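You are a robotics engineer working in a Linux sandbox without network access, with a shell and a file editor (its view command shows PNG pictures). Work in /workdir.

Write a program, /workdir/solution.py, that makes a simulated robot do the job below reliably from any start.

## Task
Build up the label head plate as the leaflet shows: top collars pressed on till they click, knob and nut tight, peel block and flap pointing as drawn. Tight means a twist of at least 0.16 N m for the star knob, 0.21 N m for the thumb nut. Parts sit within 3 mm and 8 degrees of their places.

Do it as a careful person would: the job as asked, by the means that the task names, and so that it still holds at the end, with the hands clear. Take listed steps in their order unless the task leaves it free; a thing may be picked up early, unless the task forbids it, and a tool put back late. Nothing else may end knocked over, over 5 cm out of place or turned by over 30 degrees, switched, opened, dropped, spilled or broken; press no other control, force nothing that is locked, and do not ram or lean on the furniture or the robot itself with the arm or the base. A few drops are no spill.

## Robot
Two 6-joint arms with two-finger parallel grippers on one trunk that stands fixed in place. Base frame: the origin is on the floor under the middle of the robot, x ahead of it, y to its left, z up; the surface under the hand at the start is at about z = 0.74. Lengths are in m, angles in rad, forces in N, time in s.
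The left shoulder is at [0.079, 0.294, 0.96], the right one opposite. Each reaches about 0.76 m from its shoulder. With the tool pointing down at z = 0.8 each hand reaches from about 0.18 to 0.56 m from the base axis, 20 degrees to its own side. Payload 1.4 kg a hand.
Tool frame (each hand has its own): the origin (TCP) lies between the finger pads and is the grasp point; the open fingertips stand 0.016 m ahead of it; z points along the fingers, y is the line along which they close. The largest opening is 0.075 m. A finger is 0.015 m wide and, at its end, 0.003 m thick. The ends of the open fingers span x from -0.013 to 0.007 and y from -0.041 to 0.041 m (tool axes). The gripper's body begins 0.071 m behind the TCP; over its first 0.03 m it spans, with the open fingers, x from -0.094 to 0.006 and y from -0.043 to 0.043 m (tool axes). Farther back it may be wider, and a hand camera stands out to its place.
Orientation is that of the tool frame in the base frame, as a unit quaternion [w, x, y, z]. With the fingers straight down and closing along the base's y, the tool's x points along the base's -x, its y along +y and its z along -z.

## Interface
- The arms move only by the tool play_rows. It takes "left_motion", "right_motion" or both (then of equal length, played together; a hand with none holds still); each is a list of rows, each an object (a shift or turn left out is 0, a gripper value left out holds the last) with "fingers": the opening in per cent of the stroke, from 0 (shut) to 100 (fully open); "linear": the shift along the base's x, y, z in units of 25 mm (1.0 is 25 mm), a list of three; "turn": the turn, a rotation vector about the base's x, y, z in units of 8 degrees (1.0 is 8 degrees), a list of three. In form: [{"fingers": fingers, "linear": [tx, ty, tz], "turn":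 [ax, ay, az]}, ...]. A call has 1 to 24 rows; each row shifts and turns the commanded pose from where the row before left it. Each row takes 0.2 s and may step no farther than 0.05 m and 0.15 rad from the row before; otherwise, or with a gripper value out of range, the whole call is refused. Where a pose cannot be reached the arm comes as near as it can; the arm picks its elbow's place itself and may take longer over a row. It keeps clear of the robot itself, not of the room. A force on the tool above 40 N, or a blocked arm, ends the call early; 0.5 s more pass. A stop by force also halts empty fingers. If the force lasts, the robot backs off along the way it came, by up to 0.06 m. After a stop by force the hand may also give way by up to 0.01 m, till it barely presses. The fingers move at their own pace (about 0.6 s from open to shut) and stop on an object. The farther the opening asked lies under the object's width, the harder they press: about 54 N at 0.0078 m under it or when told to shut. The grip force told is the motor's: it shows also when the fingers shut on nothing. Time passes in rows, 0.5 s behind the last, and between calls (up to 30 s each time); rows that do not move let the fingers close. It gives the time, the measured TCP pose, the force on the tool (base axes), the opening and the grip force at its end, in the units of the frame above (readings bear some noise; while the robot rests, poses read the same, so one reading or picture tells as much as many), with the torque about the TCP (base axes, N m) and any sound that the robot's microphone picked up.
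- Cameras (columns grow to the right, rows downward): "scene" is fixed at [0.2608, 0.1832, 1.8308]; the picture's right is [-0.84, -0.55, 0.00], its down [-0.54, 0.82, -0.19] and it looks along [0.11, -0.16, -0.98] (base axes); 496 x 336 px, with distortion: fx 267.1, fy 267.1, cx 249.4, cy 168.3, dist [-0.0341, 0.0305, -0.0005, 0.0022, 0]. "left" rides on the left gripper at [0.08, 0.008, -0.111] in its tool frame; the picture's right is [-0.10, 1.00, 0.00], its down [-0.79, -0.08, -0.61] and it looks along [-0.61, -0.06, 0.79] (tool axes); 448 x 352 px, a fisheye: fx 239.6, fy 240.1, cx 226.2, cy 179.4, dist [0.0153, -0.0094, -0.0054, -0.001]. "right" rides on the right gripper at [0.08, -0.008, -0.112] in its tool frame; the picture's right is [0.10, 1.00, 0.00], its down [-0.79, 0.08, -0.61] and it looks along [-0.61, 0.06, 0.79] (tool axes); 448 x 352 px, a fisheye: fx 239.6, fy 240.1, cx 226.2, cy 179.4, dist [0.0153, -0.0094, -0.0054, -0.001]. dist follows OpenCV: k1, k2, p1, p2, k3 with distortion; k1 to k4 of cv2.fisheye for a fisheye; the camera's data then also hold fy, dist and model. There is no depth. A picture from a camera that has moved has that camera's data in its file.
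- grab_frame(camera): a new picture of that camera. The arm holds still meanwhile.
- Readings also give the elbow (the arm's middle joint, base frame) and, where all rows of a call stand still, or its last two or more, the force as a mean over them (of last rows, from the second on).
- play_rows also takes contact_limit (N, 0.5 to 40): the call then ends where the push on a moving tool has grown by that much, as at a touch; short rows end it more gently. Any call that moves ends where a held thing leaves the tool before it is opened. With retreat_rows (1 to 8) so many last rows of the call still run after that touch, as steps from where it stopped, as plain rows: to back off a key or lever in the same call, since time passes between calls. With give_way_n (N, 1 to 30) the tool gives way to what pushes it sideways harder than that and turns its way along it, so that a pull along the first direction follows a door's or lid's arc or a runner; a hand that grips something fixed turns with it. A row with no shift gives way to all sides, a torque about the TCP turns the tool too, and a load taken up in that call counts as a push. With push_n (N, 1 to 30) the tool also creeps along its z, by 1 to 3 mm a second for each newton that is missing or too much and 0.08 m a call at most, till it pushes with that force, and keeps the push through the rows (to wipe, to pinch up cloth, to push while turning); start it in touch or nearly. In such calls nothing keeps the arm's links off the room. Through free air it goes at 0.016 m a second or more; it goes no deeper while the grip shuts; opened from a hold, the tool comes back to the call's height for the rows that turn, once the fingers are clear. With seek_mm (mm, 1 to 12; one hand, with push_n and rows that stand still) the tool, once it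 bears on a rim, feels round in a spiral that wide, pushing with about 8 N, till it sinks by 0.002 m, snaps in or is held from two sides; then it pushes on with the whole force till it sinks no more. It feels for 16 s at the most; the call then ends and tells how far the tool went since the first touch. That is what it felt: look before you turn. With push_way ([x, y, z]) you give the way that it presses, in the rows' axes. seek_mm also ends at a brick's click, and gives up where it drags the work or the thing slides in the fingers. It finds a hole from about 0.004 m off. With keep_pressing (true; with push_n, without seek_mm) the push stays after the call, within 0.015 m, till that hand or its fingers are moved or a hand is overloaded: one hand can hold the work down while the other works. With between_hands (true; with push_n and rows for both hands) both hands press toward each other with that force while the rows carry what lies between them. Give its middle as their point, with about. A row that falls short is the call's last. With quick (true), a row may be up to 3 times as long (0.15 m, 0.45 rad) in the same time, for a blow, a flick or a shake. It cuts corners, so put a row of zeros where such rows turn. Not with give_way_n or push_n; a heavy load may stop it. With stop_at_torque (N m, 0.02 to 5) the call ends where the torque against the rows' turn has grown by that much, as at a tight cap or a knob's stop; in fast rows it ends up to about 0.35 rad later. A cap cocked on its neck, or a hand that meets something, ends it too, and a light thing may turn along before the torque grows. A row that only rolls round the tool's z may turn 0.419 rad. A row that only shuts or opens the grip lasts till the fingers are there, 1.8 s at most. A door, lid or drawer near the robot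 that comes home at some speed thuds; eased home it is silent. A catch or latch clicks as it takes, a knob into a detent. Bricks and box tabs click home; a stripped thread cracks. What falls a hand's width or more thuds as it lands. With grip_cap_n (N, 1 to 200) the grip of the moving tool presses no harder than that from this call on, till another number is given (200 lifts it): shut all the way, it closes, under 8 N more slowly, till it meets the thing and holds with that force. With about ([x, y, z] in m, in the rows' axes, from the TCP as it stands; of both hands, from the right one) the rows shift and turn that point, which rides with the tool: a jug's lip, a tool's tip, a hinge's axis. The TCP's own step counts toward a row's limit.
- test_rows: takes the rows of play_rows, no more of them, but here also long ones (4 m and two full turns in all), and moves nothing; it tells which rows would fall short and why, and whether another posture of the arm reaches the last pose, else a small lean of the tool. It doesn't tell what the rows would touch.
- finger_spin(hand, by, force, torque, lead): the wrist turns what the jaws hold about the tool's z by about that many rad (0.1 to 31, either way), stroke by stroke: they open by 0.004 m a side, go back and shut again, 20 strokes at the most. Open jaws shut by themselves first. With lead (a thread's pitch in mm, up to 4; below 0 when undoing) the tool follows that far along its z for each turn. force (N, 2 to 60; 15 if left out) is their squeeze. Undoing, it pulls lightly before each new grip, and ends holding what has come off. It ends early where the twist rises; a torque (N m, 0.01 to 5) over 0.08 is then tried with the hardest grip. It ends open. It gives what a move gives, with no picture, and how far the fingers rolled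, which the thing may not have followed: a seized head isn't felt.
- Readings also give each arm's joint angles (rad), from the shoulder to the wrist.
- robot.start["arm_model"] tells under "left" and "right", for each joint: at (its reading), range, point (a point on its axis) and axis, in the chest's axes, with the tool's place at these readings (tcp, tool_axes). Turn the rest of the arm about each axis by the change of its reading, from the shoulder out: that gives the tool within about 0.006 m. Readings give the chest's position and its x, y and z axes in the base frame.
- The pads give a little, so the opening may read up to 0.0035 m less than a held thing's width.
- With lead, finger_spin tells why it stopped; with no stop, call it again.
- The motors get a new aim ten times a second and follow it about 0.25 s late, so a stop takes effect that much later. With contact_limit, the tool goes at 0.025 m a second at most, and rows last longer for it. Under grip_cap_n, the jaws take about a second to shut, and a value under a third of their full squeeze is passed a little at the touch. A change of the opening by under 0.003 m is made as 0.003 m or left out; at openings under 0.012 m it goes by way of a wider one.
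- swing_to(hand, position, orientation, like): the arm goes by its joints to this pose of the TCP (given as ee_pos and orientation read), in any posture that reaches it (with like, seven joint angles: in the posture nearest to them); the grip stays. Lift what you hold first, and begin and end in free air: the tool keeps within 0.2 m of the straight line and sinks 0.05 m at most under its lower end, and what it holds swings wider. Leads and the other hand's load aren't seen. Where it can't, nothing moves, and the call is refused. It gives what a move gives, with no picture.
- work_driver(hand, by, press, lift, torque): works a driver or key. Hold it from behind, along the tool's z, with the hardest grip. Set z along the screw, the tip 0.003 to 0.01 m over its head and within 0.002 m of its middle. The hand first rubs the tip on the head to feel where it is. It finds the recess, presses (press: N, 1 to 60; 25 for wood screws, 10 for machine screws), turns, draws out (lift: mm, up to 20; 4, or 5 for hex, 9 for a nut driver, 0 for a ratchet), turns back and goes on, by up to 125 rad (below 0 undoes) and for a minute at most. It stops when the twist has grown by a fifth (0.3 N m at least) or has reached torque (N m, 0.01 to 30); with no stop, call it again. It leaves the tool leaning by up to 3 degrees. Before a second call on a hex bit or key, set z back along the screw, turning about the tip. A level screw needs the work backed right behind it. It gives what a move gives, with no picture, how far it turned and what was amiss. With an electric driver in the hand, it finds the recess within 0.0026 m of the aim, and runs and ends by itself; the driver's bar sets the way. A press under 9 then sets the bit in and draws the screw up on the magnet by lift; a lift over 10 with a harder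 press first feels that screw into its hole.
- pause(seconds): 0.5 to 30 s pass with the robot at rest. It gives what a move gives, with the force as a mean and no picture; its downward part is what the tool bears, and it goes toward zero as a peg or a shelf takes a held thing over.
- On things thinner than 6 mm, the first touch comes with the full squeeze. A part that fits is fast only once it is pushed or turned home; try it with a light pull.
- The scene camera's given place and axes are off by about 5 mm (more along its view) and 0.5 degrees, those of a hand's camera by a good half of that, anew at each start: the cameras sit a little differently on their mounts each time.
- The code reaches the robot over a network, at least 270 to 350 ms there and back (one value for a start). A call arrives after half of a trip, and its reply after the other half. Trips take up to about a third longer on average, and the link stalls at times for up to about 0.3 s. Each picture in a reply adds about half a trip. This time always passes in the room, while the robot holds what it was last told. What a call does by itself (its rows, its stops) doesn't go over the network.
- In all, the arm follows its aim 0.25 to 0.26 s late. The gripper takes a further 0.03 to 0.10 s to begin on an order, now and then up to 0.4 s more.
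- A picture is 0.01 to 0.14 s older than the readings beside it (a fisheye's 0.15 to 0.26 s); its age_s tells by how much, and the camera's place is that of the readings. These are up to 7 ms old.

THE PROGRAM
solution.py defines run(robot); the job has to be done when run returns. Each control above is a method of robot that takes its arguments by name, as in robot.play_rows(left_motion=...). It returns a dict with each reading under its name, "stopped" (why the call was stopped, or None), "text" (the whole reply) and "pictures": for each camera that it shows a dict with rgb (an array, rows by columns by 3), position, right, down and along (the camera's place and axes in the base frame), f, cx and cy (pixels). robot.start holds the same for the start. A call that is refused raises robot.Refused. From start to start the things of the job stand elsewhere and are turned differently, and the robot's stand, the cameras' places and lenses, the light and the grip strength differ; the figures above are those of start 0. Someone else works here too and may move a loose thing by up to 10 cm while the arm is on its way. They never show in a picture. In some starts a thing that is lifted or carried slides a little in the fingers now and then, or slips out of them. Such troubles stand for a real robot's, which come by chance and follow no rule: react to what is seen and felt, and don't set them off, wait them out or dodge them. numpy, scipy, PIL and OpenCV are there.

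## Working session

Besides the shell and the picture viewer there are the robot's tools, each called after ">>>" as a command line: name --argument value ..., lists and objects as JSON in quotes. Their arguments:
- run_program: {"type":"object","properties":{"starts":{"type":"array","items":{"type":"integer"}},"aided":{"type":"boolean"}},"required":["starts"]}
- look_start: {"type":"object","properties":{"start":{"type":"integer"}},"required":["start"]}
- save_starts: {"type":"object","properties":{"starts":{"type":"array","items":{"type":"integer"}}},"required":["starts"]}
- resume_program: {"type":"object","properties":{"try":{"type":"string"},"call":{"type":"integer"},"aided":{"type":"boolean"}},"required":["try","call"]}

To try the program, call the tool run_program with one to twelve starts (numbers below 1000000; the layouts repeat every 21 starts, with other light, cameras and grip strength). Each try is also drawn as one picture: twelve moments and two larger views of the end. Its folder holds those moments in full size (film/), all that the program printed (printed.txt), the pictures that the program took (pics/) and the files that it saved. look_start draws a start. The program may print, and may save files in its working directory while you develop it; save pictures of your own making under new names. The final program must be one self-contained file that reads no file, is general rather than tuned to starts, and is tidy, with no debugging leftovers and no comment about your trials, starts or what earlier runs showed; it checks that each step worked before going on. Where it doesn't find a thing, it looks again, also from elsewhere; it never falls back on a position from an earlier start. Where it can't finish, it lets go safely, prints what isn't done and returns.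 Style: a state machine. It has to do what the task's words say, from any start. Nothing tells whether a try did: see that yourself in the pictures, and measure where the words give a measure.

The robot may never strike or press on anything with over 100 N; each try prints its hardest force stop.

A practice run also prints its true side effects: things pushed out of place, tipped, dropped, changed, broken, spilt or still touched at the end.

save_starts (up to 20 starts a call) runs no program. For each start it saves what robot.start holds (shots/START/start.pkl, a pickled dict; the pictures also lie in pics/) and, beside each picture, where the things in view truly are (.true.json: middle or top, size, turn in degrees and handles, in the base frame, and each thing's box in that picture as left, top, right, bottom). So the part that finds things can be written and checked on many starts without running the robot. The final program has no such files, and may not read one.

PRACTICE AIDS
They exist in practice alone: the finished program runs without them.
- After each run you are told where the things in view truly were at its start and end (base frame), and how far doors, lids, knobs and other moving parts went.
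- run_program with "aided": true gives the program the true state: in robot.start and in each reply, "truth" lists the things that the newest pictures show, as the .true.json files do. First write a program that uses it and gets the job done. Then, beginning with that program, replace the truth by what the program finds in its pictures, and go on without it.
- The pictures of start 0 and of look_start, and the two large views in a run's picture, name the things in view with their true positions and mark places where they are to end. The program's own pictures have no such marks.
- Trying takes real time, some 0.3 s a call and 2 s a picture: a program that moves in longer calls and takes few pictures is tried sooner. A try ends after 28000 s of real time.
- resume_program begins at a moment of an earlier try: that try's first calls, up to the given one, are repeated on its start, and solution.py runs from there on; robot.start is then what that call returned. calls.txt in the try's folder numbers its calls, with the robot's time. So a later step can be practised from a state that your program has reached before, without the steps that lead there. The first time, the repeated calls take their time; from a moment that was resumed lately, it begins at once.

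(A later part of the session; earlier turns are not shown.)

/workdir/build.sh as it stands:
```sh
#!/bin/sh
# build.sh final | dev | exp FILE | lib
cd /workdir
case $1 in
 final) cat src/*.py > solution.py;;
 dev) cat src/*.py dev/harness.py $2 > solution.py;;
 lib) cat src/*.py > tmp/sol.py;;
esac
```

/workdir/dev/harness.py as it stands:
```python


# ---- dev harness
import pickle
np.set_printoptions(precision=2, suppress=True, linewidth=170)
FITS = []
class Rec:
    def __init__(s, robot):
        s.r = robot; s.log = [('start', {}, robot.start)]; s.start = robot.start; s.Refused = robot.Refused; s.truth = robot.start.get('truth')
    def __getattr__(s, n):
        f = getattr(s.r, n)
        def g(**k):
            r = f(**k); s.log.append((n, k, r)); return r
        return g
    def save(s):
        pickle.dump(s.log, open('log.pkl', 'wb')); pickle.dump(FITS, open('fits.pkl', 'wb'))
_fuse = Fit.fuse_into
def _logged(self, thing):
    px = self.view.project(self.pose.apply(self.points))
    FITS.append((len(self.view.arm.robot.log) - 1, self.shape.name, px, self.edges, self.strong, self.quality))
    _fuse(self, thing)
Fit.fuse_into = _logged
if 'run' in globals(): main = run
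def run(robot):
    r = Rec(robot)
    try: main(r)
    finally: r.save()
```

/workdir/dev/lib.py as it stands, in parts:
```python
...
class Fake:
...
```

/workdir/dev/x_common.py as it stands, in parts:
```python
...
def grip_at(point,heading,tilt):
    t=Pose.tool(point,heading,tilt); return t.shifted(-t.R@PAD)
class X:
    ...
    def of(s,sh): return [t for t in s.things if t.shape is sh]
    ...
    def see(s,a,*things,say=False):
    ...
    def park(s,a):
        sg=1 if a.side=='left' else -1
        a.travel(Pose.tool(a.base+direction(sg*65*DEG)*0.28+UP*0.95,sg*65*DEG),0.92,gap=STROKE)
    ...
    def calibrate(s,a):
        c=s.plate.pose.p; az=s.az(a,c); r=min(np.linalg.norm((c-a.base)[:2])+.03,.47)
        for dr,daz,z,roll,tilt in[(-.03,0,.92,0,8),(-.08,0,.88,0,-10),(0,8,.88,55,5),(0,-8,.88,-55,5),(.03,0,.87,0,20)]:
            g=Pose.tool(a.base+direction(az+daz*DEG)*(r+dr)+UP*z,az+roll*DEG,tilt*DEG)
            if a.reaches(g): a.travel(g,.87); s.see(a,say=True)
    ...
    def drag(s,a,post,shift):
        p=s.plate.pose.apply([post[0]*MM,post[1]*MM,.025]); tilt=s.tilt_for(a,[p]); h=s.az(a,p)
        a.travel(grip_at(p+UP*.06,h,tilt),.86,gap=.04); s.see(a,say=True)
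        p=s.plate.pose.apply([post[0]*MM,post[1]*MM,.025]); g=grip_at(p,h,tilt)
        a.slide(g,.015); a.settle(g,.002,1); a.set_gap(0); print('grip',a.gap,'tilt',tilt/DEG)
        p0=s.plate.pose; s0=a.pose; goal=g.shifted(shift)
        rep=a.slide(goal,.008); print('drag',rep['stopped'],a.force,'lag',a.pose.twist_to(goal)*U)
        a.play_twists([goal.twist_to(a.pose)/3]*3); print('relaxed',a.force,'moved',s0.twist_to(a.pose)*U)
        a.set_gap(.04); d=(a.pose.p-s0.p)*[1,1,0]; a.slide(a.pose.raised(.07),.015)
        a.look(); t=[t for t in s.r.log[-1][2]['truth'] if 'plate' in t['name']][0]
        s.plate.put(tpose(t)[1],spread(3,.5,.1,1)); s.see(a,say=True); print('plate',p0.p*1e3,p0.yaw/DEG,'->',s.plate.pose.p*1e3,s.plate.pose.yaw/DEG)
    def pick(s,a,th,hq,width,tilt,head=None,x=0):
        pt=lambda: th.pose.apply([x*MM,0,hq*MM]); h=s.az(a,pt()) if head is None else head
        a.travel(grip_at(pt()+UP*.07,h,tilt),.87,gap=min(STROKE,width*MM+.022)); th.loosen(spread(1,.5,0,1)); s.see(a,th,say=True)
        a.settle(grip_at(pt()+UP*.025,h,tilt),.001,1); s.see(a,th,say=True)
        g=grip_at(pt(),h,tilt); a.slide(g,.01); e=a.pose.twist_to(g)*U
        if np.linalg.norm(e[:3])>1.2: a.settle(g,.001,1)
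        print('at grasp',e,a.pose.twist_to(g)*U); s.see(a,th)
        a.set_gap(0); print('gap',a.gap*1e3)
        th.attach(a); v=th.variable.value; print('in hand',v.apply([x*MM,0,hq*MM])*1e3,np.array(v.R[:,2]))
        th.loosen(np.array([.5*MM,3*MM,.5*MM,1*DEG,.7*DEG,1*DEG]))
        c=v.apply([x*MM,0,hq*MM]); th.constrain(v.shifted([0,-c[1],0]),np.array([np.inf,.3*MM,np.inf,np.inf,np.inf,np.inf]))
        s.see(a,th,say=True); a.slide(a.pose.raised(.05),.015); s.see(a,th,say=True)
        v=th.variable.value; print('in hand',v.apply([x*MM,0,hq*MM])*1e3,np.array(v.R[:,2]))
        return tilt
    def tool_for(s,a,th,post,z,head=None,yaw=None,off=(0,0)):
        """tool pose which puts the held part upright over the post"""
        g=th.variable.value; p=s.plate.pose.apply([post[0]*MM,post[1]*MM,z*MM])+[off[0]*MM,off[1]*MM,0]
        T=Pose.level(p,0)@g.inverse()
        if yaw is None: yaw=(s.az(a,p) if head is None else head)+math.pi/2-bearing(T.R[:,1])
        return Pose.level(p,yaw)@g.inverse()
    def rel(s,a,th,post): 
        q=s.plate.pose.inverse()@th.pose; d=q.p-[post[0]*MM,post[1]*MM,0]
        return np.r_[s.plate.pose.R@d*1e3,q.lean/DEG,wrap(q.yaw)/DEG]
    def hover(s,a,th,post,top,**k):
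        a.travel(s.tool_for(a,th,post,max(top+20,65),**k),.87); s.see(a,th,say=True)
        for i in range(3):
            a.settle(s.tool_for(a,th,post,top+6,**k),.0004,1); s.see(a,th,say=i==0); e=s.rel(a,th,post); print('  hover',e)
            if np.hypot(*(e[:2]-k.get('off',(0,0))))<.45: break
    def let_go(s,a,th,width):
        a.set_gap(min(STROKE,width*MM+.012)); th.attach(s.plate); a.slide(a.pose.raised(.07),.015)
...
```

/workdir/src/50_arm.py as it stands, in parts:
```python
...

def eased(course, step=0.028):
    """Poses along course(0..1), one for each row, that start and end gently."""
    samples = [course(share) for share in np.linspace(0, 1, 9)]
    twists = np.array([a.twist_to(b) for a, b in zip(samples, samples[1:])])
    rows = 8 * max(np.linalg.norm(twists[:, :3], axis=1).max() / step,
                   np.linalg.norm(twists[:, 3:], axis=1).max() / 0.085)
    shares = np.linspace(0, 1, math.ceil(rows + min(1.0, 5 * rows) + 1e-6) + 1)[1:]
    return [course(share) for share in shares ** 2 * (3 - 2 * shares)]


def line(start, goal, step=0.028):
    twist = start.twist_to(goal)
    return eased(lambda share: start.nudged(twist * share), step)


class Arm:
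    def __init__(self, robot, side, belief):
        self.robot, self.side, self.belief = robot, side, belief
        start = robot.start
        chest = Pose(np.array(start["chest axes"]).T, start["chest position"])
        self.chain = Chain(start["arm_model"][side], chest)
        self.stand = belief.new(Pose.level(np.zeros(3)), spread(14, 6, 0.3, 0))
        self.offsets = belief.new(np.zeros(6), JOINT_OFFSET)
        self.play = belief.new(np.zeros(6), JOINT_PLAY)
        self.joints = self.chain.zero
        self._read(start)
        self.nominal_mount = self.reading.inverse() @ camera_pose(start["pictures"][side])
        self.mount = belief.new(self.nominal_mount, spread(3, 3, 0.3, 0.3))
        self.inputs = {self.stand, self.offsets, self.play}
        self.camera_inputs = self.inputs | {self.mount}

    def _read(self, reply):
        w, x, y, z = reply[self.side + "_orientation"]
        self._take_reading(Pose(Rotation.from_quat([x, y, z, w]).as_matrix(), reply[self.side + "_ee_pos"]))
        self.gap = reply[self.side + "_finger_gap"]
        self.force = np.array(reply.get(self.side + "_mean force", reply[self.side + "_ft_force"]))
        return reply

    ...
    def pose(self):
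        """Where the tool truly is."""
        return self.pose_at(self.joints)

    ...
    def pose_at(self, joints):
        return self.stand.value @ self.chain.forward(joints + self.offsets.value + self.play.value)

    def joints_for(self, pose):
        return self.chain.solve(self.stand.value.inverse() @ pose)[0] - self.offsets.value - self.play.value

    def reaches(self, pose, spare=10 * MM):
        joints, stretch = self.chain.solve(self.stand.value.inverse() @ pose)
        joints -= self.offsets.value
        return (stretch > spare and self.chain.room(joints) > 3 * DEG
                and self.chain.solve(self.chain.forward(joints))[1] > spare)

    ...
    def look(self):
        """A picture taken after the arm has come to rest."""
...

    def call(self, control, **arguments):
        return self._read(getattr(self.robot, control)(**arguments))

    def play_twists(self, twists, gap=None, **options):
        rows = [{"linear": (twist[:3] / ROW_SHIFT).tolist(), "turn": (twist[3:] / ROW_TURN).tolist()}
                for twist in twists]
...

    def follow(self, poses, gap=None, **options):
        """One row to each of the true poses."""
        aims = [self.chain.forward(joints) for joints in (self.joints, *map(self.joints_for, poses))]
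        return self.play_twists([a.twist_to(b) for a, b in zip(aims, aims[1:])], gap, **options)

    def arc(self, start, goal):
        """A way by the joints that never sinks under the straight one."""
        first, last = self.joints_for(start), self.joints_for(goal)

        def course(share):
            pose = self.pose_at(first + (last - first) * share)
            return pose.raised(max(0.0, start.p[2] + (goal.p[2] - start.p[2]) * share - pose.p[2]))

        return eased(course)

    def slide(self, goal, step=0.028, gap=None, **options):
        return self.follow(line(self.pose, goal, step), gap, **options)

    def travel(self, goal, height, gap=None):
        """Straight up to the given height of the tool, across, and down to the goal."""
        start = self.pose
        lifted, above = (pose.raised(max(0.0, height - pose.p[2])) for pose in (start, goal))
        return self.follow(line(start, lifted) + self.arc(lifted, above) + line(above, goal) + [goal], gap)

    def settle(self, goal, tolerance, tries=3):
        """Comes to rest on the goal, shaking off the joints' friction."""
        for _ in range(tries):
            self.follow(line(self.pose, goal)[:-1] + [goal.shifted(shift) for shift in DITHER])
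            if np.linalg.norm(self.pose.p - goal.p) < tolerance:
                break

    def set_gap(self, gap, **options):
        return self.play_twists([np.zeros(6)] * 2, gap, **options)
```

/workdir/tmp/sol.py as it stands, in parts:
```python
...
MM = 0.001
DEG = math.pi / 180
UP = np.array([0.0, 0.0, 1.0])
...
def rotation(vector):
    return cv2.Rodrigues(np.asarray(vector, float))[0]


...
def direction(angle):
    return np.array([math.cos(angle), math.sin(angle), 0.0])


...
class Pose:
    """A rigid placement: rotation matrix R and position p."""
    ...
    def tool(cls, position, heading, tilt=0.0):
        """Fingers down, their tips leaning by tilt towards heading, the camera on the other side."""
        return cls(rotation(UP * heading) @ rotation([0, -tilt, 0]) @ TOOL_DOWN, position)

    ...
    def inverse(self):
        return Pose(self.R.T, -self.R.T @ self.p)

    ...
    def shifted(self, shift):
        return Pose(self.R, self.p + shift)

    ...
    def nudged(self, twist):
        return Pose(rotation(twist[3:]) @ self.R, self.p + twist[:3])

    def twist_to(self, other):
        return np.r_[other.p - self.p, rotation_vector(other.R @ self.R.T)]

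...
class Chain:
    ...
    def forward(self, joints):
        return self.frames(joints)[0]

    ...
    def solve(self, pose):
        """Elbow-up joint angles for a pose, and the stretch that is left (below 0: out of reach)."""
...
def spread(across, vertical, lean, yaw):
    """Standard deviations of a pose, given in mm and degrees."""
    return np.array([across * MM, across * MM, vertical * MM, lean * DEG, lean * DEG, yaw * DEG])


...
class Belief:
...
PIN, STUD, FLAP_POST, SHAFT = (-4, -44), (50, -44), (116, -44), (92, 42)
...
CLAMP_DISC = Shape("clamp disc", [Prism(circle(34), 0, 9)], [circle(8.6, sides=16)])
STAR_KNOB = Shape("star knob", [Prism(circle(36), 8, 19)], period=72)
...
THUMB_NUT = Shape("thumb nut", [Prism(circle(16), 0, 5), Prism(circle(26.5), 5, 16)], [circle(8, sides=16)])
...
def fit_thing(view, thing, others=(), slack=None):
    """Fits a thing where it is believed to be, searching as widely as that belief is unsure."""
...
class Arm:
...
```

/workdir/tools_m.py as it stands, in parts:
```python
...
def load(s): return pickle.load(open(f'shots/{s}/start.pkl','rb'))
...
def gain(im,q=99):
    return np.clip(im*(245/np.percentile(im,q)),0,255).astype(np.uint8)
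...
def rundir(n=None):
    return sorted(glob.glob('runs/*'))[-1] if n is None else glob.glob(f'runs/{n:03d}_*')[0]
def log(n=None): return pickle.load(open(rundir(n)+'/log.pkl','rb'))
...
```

```bash
cd /workdir && python3 - <<'E'
exec(open('dev/lib.py').read())
import matplotlib; matplotlib.use('Agg'); import matplotlib.pyplot as P
E
python3 - <<'E'
exec(open('dev/lib.py').read())
o=pickle.load(open(M.rundir()+'/out.pkl','rb')); L=M.log()
a=Arm(Fake(L[0][2]),'left',Belief()); g=Pose.tool(a.base+direction(-20*DEG)*.40+UP*.87,-20*DEG,0); q0=a.chain.solve(g)[0]
Rr=rotation(UP*20*DEG)
for i,(t,c,q,tt,f) in enumerate(o):
    if t in(1,2) : 
        e=a.chain.forward(q0+c).twist_to(a.chain.forward(q0+q)); print(t,'%.1f %.2f'%(tt,c[t]/DEG),(q-c)/DEG,np.array(L[i+2][2]['left_joint angles'])[[1,3,4]]/DEG-(q0+c)[1:4]/DEG,Rr@e[:3]*1e3,Rr@f)
E
```

```text
1 38.4 0.12 [-0.19 -0.31  0.22 -0.25  0.04  0.11] [-0.35  0.29 -0.26] [0.46 1.38 1.1 ] [1.11 1.04 0.4 ]
1 39.4 0.24 [-0.11 -0.18 -0.08  0.04  0.11 -0.03] [-0.19 -0.12  0.09] [0.53 1.13 1.49] [ 8.26 -0.19  0.3 ]
1 40.5 0.36 [-0.21 -0.27 -0.01 -0.08  0.   -0.02] [-0.19 -0.12 -0.03] [0.8  1.48 1.79] [0.06 0.13 0.5 ]
1 41.5 0.48 [-0.29 -0.34  0.75 -0.17  0.11  0.01] [-0.31  0.69 -0.14] [-2.5   2.33 -0.52] [-8.02 -0.47 -1.3 ]
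1 42.6 0.60 [-0.18 -0.53  0.72 -0.33  0.03  0.01] [-0.43  0.69 -0.26] [-1.43  1.37  0.67] [-0.56 -0.21  0.5 ]
1 43.6 0.72 [-0.23 -0.56  0.68 -0.51 -0.06 -0.04] [-0.55  0.69 -0.54] [-0.41  1.46  0.87] [ 0.75 -0.9   1.6 ]
1 44.7 0.84 [-0.22 -0.26  0.27  0.08 -0.04 -0.03] [-0.27  0.17  0.14] [-1.25  1.4   0.86] [-4.03 -0.62 -0.2 ]
1 46.0 0.72 [-0.41 -0.09 -0.11  0.09  0.13  0.01] [-0.15 -0.06 -0.03] [0.33 3.22 1.07] [ 8.44 -0.97  0.7 ]
1 47.0 0.60 [-0.21  0.04 -0.02  0.08 -0.01 -0.02] [ 0.08 -0.06  0.09] [-0.29  1.47 -0.13] [ 0.36 -0.4   0.4 ]
1 48.1 0.48 [-0.17  0.09 -0.29  0.3   0.01  0.02] [ 0.2  -0.46  0.49] [0.03 1.23 0.68] [-2.57  0.34 -1.  ]
1 49.1 0.36 [-0.13  0.29 -0.43  0.36  0.01  0.06] [ 0.32 -0.46  0.37] [ 0.16  0.92 -0.11] [0.36 0.77 0.3 ]
1 50.2 0.24 [-0.15  0.27 -0.1   0.04 -0.08  0.04] [ 0.33 -0.23  0.09] [-0.1   0.79 -1.41] [3.26 0.97 0.2 ]
1 51.3 0.12 [-0.19  0.38 -0.09  0.15 -0.1   0.  ] [ 0.45 -0.12  0.14] [-0.8   1.03 -2.1 ] [-0.04  0.41 -0.5 ]
1 52.3 0.00 [-0.19  0.53 -0.13  0.17 -0.1  -0.  ] [ 0.57 -0.12  0.14] [-0.9   1.07 -2.9 ] [-0.54  0.02 -0.7 ]
1 53.3 -0.12 [-0.15  0.57 -0.31  0.22  0.05  0.04] [ 0.57 -0.34  0.26] [-0.26  1.15 -2.5 ] [-5.64  0.29 -0.9 ]
1 54.3 -0.24 [-0.12  0.73 -0.45  0.3  -0.06  0.07] [ 0.69 -0.46  0.26] [-0.15  0.62 -2.99] [-1.23 -0.13 -1.6 ]
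1 55.4 -0.36 [-0.15  0.76 -0.37  0.31 -0.06  0.04] [ 0.76 -0.46  0.37] [-0.62  0.84 -3.49] [-3.42  0.03 -0.1 ]
1 56.4 -0.48 [-0.23  0.58 -0.31  0.21  0.    0.07] [ 0.53 -0.34  0.14] [-0.23  1.58 -2.59] [10.43  0.29  0.3 ]
1 57.5 -0.60 [-0.13  0.83 -0.72  0.6  -0.02  0.06] [ 0.77 -0.63  0.49] [-0.23  0.79 -2.48] [-1.41  0.66 -1.5 ]
1 58.6 -0.72 [-0.11  0.65 -0.33  0.18  0.04  0.08] [ 0.72 -0.34  0.14] [-0.09  0.8  -2.98] [ 3.96 -1.22  0.4 ]
1 59.8 -0.84 [-0.15  0.5  -0.24  0.22 -0.05  0.04] [ 0.49 -0.23  0.14] [-0.49  0.83 -2.28] [ 7.63 -0.2   0.1 ]
1 61.0 -0.72 [-0.14  0.34 -0.13  0.15 -0.05  0.05] [ 0.37 -0.23  0.14] [-0.5   0.76 -1.68] [ 1.74 -0.11  0.2 ]
1 62.1 -0.60 [-0.1   0.26 -0.07  0.04 -0.05 -0.02] [ 0.25 -0.12  0.09] [-0.25  0.57 -1.48] [-3.41  0.89  0.9 ]
1 63.1 -0.48 [ 0.02  0.08  0.26 -0.19  0.06  0.1 ] [ 0.13  0.17 -0.14] [-0.59 -0.04 -1.59] [5.39 1.86 1.8 ]
1 64.1 -0.36 [-0.13 -0.07  0.14  0.05 -0.07  0.06] [ 0.01 -0.06  0.14] [-0.78  0.67  0.01] [-2.54  0.25  0.2 ]
1 65.1 -0.24 [-0.16 -0.19  0.19 -0.12 -0.05  0.03] [-0.11  0.06 -0.03] [-0.16  0.94  0.51] [1.7 0.3 0.4]
1 66.2 -0.12 [-0.12 -0.27  0.25 -0.11 -0.07  0.07] [-0.23  0.17 -0.03] [-0.37  0.58  0.8 ] [ 1.14 -0.22  0.2 ]
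1 67.3 0.00 [-0.04 -0.28  0.51 -0.14 -0.13  0.04] [-0.35  0.46 -0.14] [-1.53 -0.12 -0.1 ] [-10.57   0.09  -0.7 ]
2 68.4 0.12 [-0.08 -0.4   0.41 -0.26 -0.09 -0.01] [-0.35  0.22 -0.26] [-0.34  0.31  1.03] [ 0.38 -0.18 -0.3 ]
2 69.5 0.24 [-0.2  -0.39  1.13 -0.64 -0.06  0.1 ] [-0.35  1.02 -0.54] [-2.38  1.15 -1.95] [-4.99 -0.33 -0.2 ]
2 70.6 0.36 [-0.19 -0.39  0.78 -0.3  -0.08  0.  ] [-0.35  0.79 -0.31] [-2.06  1.05 -0.42] [ 2.68 -0.94  0.1 ]
2 71.7 0.48 [-0.14 -0.35  0.64 -0.32 -0.08  0.05] [-0.35  0.67 -0.31] [-1.32  0.67 -0.2 ] [-1.26 -0.03 -0.8 ]
2 72.7 0.60 [-0.16 -0.31  0.45 -0.29 -0.08  0.03] [-0.35  0.55 -0.31] [-0.57  0.83  0.22] [ 0.61 -0.2   0.8 ]
2 73.7 0.72 [-0.13 -0.42  0.64 -0.49 -0.08  0.06] [-0.35  0.54 -0.31] [-0.52  0.63  0.14] [ 2.6  -0.12  0.4 ]
2 74.8 0.84 [-0.04 -0.36  0.58 -0.12  0.07  0.04] [-0.23  0.42  0.09] [-1.87  0.45  0.26] [-8.33  0.37 -1.  ]
2 75.9 0.72 [-0.08 -0.28  0.38 -0.   -0.03 -0.01] [-0.35  0.37 -0.03] [-1.44  0.51  0.54] [-2.26  0.35 -0.1 ]
2 76.9 0.60 [-0.14  0.02 -0.5   0.34 -0.08  0.05] [-0.   -0.31  0.14] [1.08 0.69 1.92] [ 8.11 -0.35  1.1 ]
2 77.9 0.48 [-0.09 -0.09 -0.05  0.14  0.03  0.1 ] [-0.   -0.14  0.14] [-0.15  0.67  0.9 ] [ 0.13 -0.06  0.  ]
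2 79.0 0.36 [-0.09 -0.09  0.08  0.12  0.03  0.1 ] [-0.   -0.02  0.14] [-0.76  0.67  0.38] [0.08 0.67 0.  ]
2 80.0 0.24 [-0.1  -0.11  0.1   0.11 -0.06 -0.03] [-0.   -0.07  0.26] [-0.79  0.56  0.45] [-4.62  0.13 -0.4 ]
2 81.1 0.12 [-0.2  -0.16 -0.05  0.09  0.   -0.01] [-0.12 -0.18  0.14] [0.11 1.42 1.33] [ 9.3  -0.13  1.2 ]
2 82.2 0.00 [-0.1  -0.01 -0.03  0.27 -0.04 -0.03] [-0.   -0.06  0.26] [-0.95  0.62  0.4 ] [-2.68 -0.23  0.  ]
2 83.2 -0.12 [-0.08 -0.07  0.03  0.27 -0.02 -0.01] [-0.    0.    0.26] [-1.2   0.54  0.57] [-2.95  0.2  -0.6 ]
2 84.3 -0.24 [-0.13 -0.02  0.24 -0.01 -0.11  0.06] [-0.    0.18 -0.03] [-1.16  0.55 -0.76] [-4.02  0.24 -0.5 ]
2 85.3 -0.36 [-0.14 -0.08  0.4  -0.1  -0.09  0.05] [-0.    0.3  -0.03] [-1.48  0.66 -0.99] [-1.4   0.34  0.3 ]
2 86.5 -0.48 [-0.04 -0.14  0.02 -0.   -0.13  0.04] [-0.   -0.04  0.09] [ 0.13 -0.14  0.88] [ 6.4   0.84 -0.5 ]
2 87.5 -0.60 [-0.03  0.01 -0.04  0.27 -0.05  0.05] [ 0.05 -0.03  0.14] [-0.95  0.01  0.25] [-9.41  0.41 -1.  ]
2 88.7 -0.72 [-0.3  -0.1   0.01 -0.    0.02 -0.  ] [-0.   -0.03  0.09] [0.11 2.2  0.61] [6.89 0.06 0.1 ]
2 89.7 -0.84 [-0.07 -0.08 -0.01  0.21 -0.11  0.  ] [ 0.05 -0.19  0.37] [-0.72  0.2   0.68] [-9.85  0.46 -0.9 ]
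2 90.8 -0.72 [-0.11 -0.03 -0.22  0.14 -0.09  0.08] [-0.   -0.31  0.26] [0.53 0.44 1.11] [-1.97  0.14  0.1 ]
2 91.8 -0.60 [-0.09 -0.11 -0.11 -0.01 -0.09  0.1 ] [-0.   -0.26  0.09] [0.75 0.31 1.15] [3.02 0.78 1.  ]
2 92.8 -0.48 [-0.18 -0.14  0.09 -0.07 -0.13  0.01] [-0.   -0.15  0.09] [0.07 0.91 0.58] [2.14 0.25 0.5 ]
2 93.8 -0.36 [-0.14 -0.08  0.17 -0.33 -0.13  0.05] [-0.    0.02 -0.26] [ 0.67  0.59 -0.29] [1.12 0.73 1.7 ]
2 94.8 -0.24 [-0.02  0.13 -0.21  0.34  0.11  0.05] [ 0.05 -0.22  0.26] [-0.59  0.44  0.14] [-8.7  -0.08 -1.7 ]
2 95.8 -0.12 [ 0.01  0.03 -0.26  0.13  0.04  0.09] [ 0.05 -0.22  0.09] [ 0.72 -0.04  0.87] [ 1.13 -0.76  0.5 ]
2 96.8 0.00 [-0.04  0.07 -0.03  0.07 -0.02  0.03] [ 0.05  0.06 -0.03] [-0.27  0.23 -0.3 ] [ 1.66 -0.46 -0.2 ]Traceback (most recent call last):
  File "<stdin>", line 2, in <module>
ModuleNotFoundError: No module named 'matplotlib'
```

```bash
cd /workdir
python3 - <<'E'
s=open('/workdir/src/50_arm.py').read()
s=s.replace('''        self._read(start)
''','''        self._read(start)
        self.aim = self.reading
''')
s=s.replace('''    def call(self, control, **arguments):
        return self._read(getattr(self.robot, control)(**arguments))
''','''    def call(self, control, **arguments):
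        reply = self._read(getattr(self.robot, control)(**arguments))
        self.aim = self.reading
        return reply
''')
i=s.index('    def follow('); j=s.index('    def arc(')
s=s[:i]+'''    def follow(self, poses, gap=None, heed=0.6, **options):
        """One row to each of the true poses. The next move makes up for the share `heed` of the miss."""
        aims = [self.aim] + [self.chain.forward(self.joints_for(pose)) for pose in poses]
        reply = self.play_twists([a.twist_to(b) for a, b in zip(aims, aims[1:])], gap, **options)
        if not reply["stopped"]:
            self.aim = aims[-1].nudged(aims[-1].twist_to(self.reading) * heed)
        return reply

    @property
    def target(self):
        """The true pose from which the next rows start."""
        return self.pose_at(self.chain.solve(self.aim)[0])

'''+s[j:]
s=s.replace("return self.follow(line(self.pose, goal, step), gap, **options)","return self.follow(line(self.target, goal, step) + [goal] * 2, gap, **options)")
s=s.replace("        start = self.pose\n        lifted","        start = self.target\n        lifted").replace("line(above, goal) + [goal], gap)","line(above, goal) + [goal] * 2, gap)")
i=s.index('    def settle(')
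s=s[:i]+'''    def set_gap(self, gap, **options):
        return self.follow([self.target] * 2, gap, heed=0.0, **options)
'''
i=s.index('DITHER'); j=s.index('\n\ndef eased')
s=s[:i]+s[j:]
open('/workdir/src/50_arm.py','w').write(s)
s=open('/workdir/dev/x_common.py').read()
s=s.replace("a.settle(g,.002,1); ","").replace("a.settle(grip_at(pt()+UP*.025,h,tilt),.001,1)","a.slide(grip_at(pt()+UP*.025,h,tilt),.012)").replace("a.settle(g,.001,1)","a.slide(g)")
i=s.index("    def hover("); j=s.index("    def let_go")
s=s[:i]+'''    def hover(s,a,th,post,top,first=True,**k):
        if first: a.travel(s.tool_for(a,th,post,max(top+20,65),**k),.87); s.see(a,th,say=True)
        else: a.slide(s.tool_for(a,th,post,top+16,**k),.012,heed=.3)
        a.slide(s.tool_for(a,th,post,top+9,**k),.004); s.see(a,th)
        a.slide(s.tool_for(a,th,post,top+5,**k),.002,heed=.5); s.see(a,th)
    def wobble(s,a,th,post,top,rad,rate,depth,n=5,spin=0,**k):
        g=s.tool_for(a,th,post,top,**k); zs=np.arange(3,-depth,-rate); ph=np.random.rand()*7
        P=[g.shifted(direction(ph+i*2*math.pi/n)*rad*MM*min(1,(len(zs)-1-i)/2)+UP*z*MM) for i,z in enumerate(zs)]
        return a.follow(P+[P[-1]]*2,heed=0)
'''+s[j:]
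open('/workdir/dev/x_common.py','w').write(s)
E
cat > dev/e_x.py <<'E'
def main(r):
    s=X(r); L,R=s.arms['left'],s.arms['right']; a=R
    s.park(L); s.calibrate(R)
    for sh in (STAR_KNOB,THUMB_NUT):
        p=s.of(sh)[0].pose.p
        for h,d,z,t in[(0,.0,.06,0),(0,.06,.05,0),(0,-.0,.04,35),(40,.03,.05,20)]:
            az=s.az(a,p)+h*DEG; g=Pose.tool(p+direction(az)*d+UP*z,az,t*DEG)
            if a.reaches(g): a.travel(g,.85); s.see(a,*[t for t in s.things if t is not s.plate and t.shape is not STAR_KNOB and np.linalg.norm(t.pose.p-p)<.15])
    th=s.of(CLAMP_DISC)[0]; post=SHAFT
    s.pick(a,th,6.5,34,0); s.hover(a,th,post,53)
    for name,rad,rate in[('S1',0,1),('S2',1.2,.6),('S3',2.2,.6)]:
      for k in range(10):
        s.hover(a,th,post,53,first=False); e0=s.rel(a,th,post)
        s.wobble(a,th,post,53,rad,rate,9); e1=s.rel(a,th,post)
        pl,hd=s.plate.pose,th.variable.value
        v=a.look(); f=fit_thing(v,s.plate,[th],slack=spread(2,2,.7,.7)); g=fit_thing(v,th,[s.plate],slack=spread(.5,.5,1,0)); q=f.pose.inverse()@g.pose
        print(name,e0[:3],'->',e1[:3],'seen',pl.R@(q.p*1e3-[*post,0]),'%.1f'%(q.lean/DEG),a.force)
    a.slide(s.tool_for(a,th,post,75),.01)
E
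cat dev/x_common.py dev/e_x.py > tmp/e.py; ./build.sh dev tmp/e.py; python3 -c "import solution"
```

```text
(no output)
```

>>> run_program --starts '[12]' --aided true

```text
start 12: the program ran to its end; ended at 541 s after 350 calls; force stops 0; side effects: rp disc is still touched; picture: runs/017_start12/film.png
truly, at the start (base frame, m): label head plate middle [0.363, -0.194, 0.774], turned -10.0 degrees; flat collar middle [0.375, 0.114, 0.75], turned -71.0 degrees; guide roller middle [0.439, 0.136, 0.757], turned -71.0 degrees; flat collar middle [0.396, 0.051, 0.75], turned -71.0 degrees; guide roller middle [0.461, 0.074, 0.757], turned -71.0 degrees; flat collar middle [0.418, -0.011, 0.75], turned -71.0 degrees; guide roller middle [0.482, 0.011, 0.757], turned -71.0 degrees; drive roller middle [0.279, -0.466, 0.761], turned -60.0 degrees; clamp disc middle [0.312, -0.523, 0.748], turned -60.0 degrees; peel block middle [0.355, -0.463, 0.753], turned -60.0 degrees; wipe-down flap middle [0.408, -0.422, 0.757], turned -60.0 degrees; clip-on collar middle [0.503, 0.158, 0.753], turned 19.0 degrees; clip-on collar middle [0.525, 0.096, 0.753], turned 19.0 degrees; clip-on collar middle [0.547, 0.034, 0.753], turned 19.0 degrees; star knob middle [0.343, -0.577, 0.753], turned 30.0 degrees; thumb nut middle [0.459, -0.514, 0.752], turned 30.0 degrees
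truly, at the end (base frame, m): label head plate middle [0.363, -0.194, 0.774], turned -10.0 degrees; flat collar middle [0.375, 0.114, 0.75], turned -71.0 degrees; guide roller middle [0.439, 0.136, 0.757], turned -71.0 degrees; flat collar middle [0.396, 0.051, 0.75], turned -71.0 degrees; guide roller middle [0.461, 0.074, 0.757], turned -71.0 degrees; flat collar middle [0.418, -0.011, 0.75], turned -71.0 degrees; guide roller middle [0.482, 0.011, 0.757], turned -71.0 degrees; drive roller middle [0.279, -0.465, 0.761], turned -60.0 degrees; clamp disc middle [0.458, -0.171, 0.831], turned 3.0 degrees; peel block middle [0.356, -0.462, 0.753], turned -60.0 degrees; wipe-down flap middle [0.409, -0.421, 0.757], turned -60.0 degrees; clip-on collar middle [0.503, 0.158, 0.753], turned 19.0 degrees; clip-on collar middle [0.525, 0.096, 0.753], turned 19.0 degrees; clip-on collar middle [0.547, 0.034, 0.753], turned 19.0 degrees; star knob middle [0.343, -0.576, 0.753], turned 30.0 degrees; thumb nut middle [0.46, -0.513, 0.752], turned 30.0 degrees
] seen [ 0.85  0.83 49.62] 1.5 [1.59 0.09 0.77]
S1 [ 1.17  0.01 61.36] -> [ 1.26  0.17 48.5 ] seen [ 1.09  0.33 48.35] 1.9 [-0.4   0.06  1.53]
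S1 [ 0.58  0.31 58.83] -> [ 1.09 -0.27 49.87] seen [ 0.98  0.2  49.77] 1.7 [-3.57 -0.82  0.83]
S1 [ 1.37  0.65 62.  ] -> [ 1.    0.59 48.86] seen [ 1.01  0.33 48.74] 1.9 [2.92 0.67 0.67]
S1 [ 0.85  0.42 61.26] -> [ 1.09 -0.   46.81] seen [ 1.07  0.26 46.87] 1.7 [-0.78  0.07  0.35]
S1 [ 0.76 -0.36 58.73] -> [ 1.91  0.45 49.38] seen [ 1.53  0.37 49.59] 1.6 [0.68 0.44 0.85]
S1 [ 1.68  0.45 61.52] -> [ 1.3   0.38 46.61] seen [ 1.33  0.22 46.5 ] 1.8 [-0.12  0.01  0.39]
S2 [ 0.23  0.33 58.4 ] -> [ 1.31  0.4  48.06] seen [ 1.12  0.26 48.  ] 1.7 [-1.49 -0.43  0.05]
S2 [ 0.47  1.08 61.54] -> [ 1.46 -0.51 46.54] seen [ 1.44 -0.09 46.66] 1.9 [-4.12 -1.49  0.43]
S2 [ 1.86  0.52 60.65] -> [ 1.01  0.02 46.71] seen [ 1.47 -0.01 46.55] 1.9 [-0.21 -0.02  0.15]
S2 [ 1.65  0.67 62.4 ] -> [ 1.15  0.63 46.21] seen [ 1.24  0.29 46.15] 1.5 [-0.22  0.2   0.5 ]
S2 [ 2.03 -0.05 60.92] -> [ 1.35  0.4  45.88] seen [ 1.54  0.04 45.7 ] 1.5 [-1.89 -0.57  0.91]
S2 [ 0.07  0.07 59.31] -> [ 0.95  0.7  47.65] seen [ 1.12  0.29 47.84] 1.7 [-3.14 -1.67  0.09]
S2 [ 1.29  0.68 61.5 ] -> [ 1.32  0.64 45.97] seen [ 1.72  0.44 46.16] 1.6 [ 0.29 -0.01 -0.2 ]
S2 [-0.35 -0.07 56.89] -> [ 1.17  0.28 47.04] seen [ 1.29  0.14 47.33] 1.7 [-4.41 -1.39 -0.03]
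S2 [-0.73  0.07 58.4 ] -> [ 1.15  0.83 48.06] seen [ 1.22  0.26 48.46] 1.8 [-3.9  -1.45  0.14]
S2 [ 2.31  0.58 62.4 ] -> [ 0.9   0.35 45.37] seen [ 1.27  0.25 45.16] 1.6 [-0.87 -0.16  0.36]
S3 [ 0.46  0.61 59.77] -> [ 1.53  0.61 46.25] seen [ 1.7   0.68 46.32] 1.9 [ 1.88  0.69 -0.27]
S3 [ 3.25  1.51 62.84] -> [ 1.35 -0.6  42.66] seen [ 1.11  0.35 42.4 ] 1.7 [-2.15 -0.59 -0.83]
S3 [ 0.33 -0.13 60.13] -> [ 1.19 -0.22 43.62] seen [ 1.31  0.09 43.52] 1.5 [ 0.82 -0.05  0.87]
S3 [-0.27 -0.17 59.  ] -> [ 0.86  0.48 46.16] seen [ 1.14  0.3  46.36] 1.9 [1.42 0.58 0.23]
S3 [-0.08  0.17 59.11] -> [ 1.01  0.56 42.73] seen [ 1.3   0.39 42.81] 1.4 [-0.55  0.12 -0.21]
S3 [ 1.32  0.48 61.46] -> [ 1.48  0.21 44.16] seen [ 1.23  0.65 44.03] 1.4 [3.71 1.25 0.5 ]
S3 [ 0.84  0.2  59.56] -> [ 0.64  0.58 44.71] seen [ 1.1   0.57 44.81] 1.7 [1.61 0.46 0.12]
S3 [ 0.84  0.8  60.02] -> [ 1.   -0.   46.42] seen [ 1.41  0.22 46.28] 1.8 [-5.73 -2.   -0.64]
S3 [ 2.28  0.69 61.5 ] -> [ 0.54  0.82 42.83] seen [ 1.    0.41 42.75] 1.4 [1.87 0.45 0.97]
S3 [ 0.87  0.74 59.93] -> [ 0.69  0.19 44.92] seen [ 1.08  0.27 44.96] 1.5 [-0.64 -0.37 -0.12]
```

```bash
cd /workdir; ls; ls runs; wc -l src/*.py dev/*.py
```

```text
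build.sh
dev
pics
runs
shots
solution.py
src
start0
tmp
tools_m.py
002_start1
003_start3
004_start3
005_start3
006_start3
007_start2
008_start2
008_start6
009_start2
010_start2
011_start0
012_start0
013_start0
014_start0
015_start0
016_start0
017_start12
   10 src/00_head.py
  170 src/10_geometry.py
  119 src/20_belief.py
  112 src/30_shapes.py
  135 src/40_vision.py
  147 src/50_arm.py
   33 dev/base.py
   22 dev/batch.py
   41 dev/batch2.py
   11 dev/cal1.py
   21 dev/cal2.py
   30 dev/cal3.py
   22 dev/e_cal.py
   14 dev/e_survey.py
   18 dev/e_x.py
   15 dev/fing.py
   27 dev/harness.py
   23 dev/lib.py
   34 dev/parts1.py
   11 dev/parts2.py
   86 dev/pf.py
   17 dev/posts.py
   24 dev/posts2.py
   30 dev/t_ekf.py
   88 dev/x_common.py
 1260 total
```

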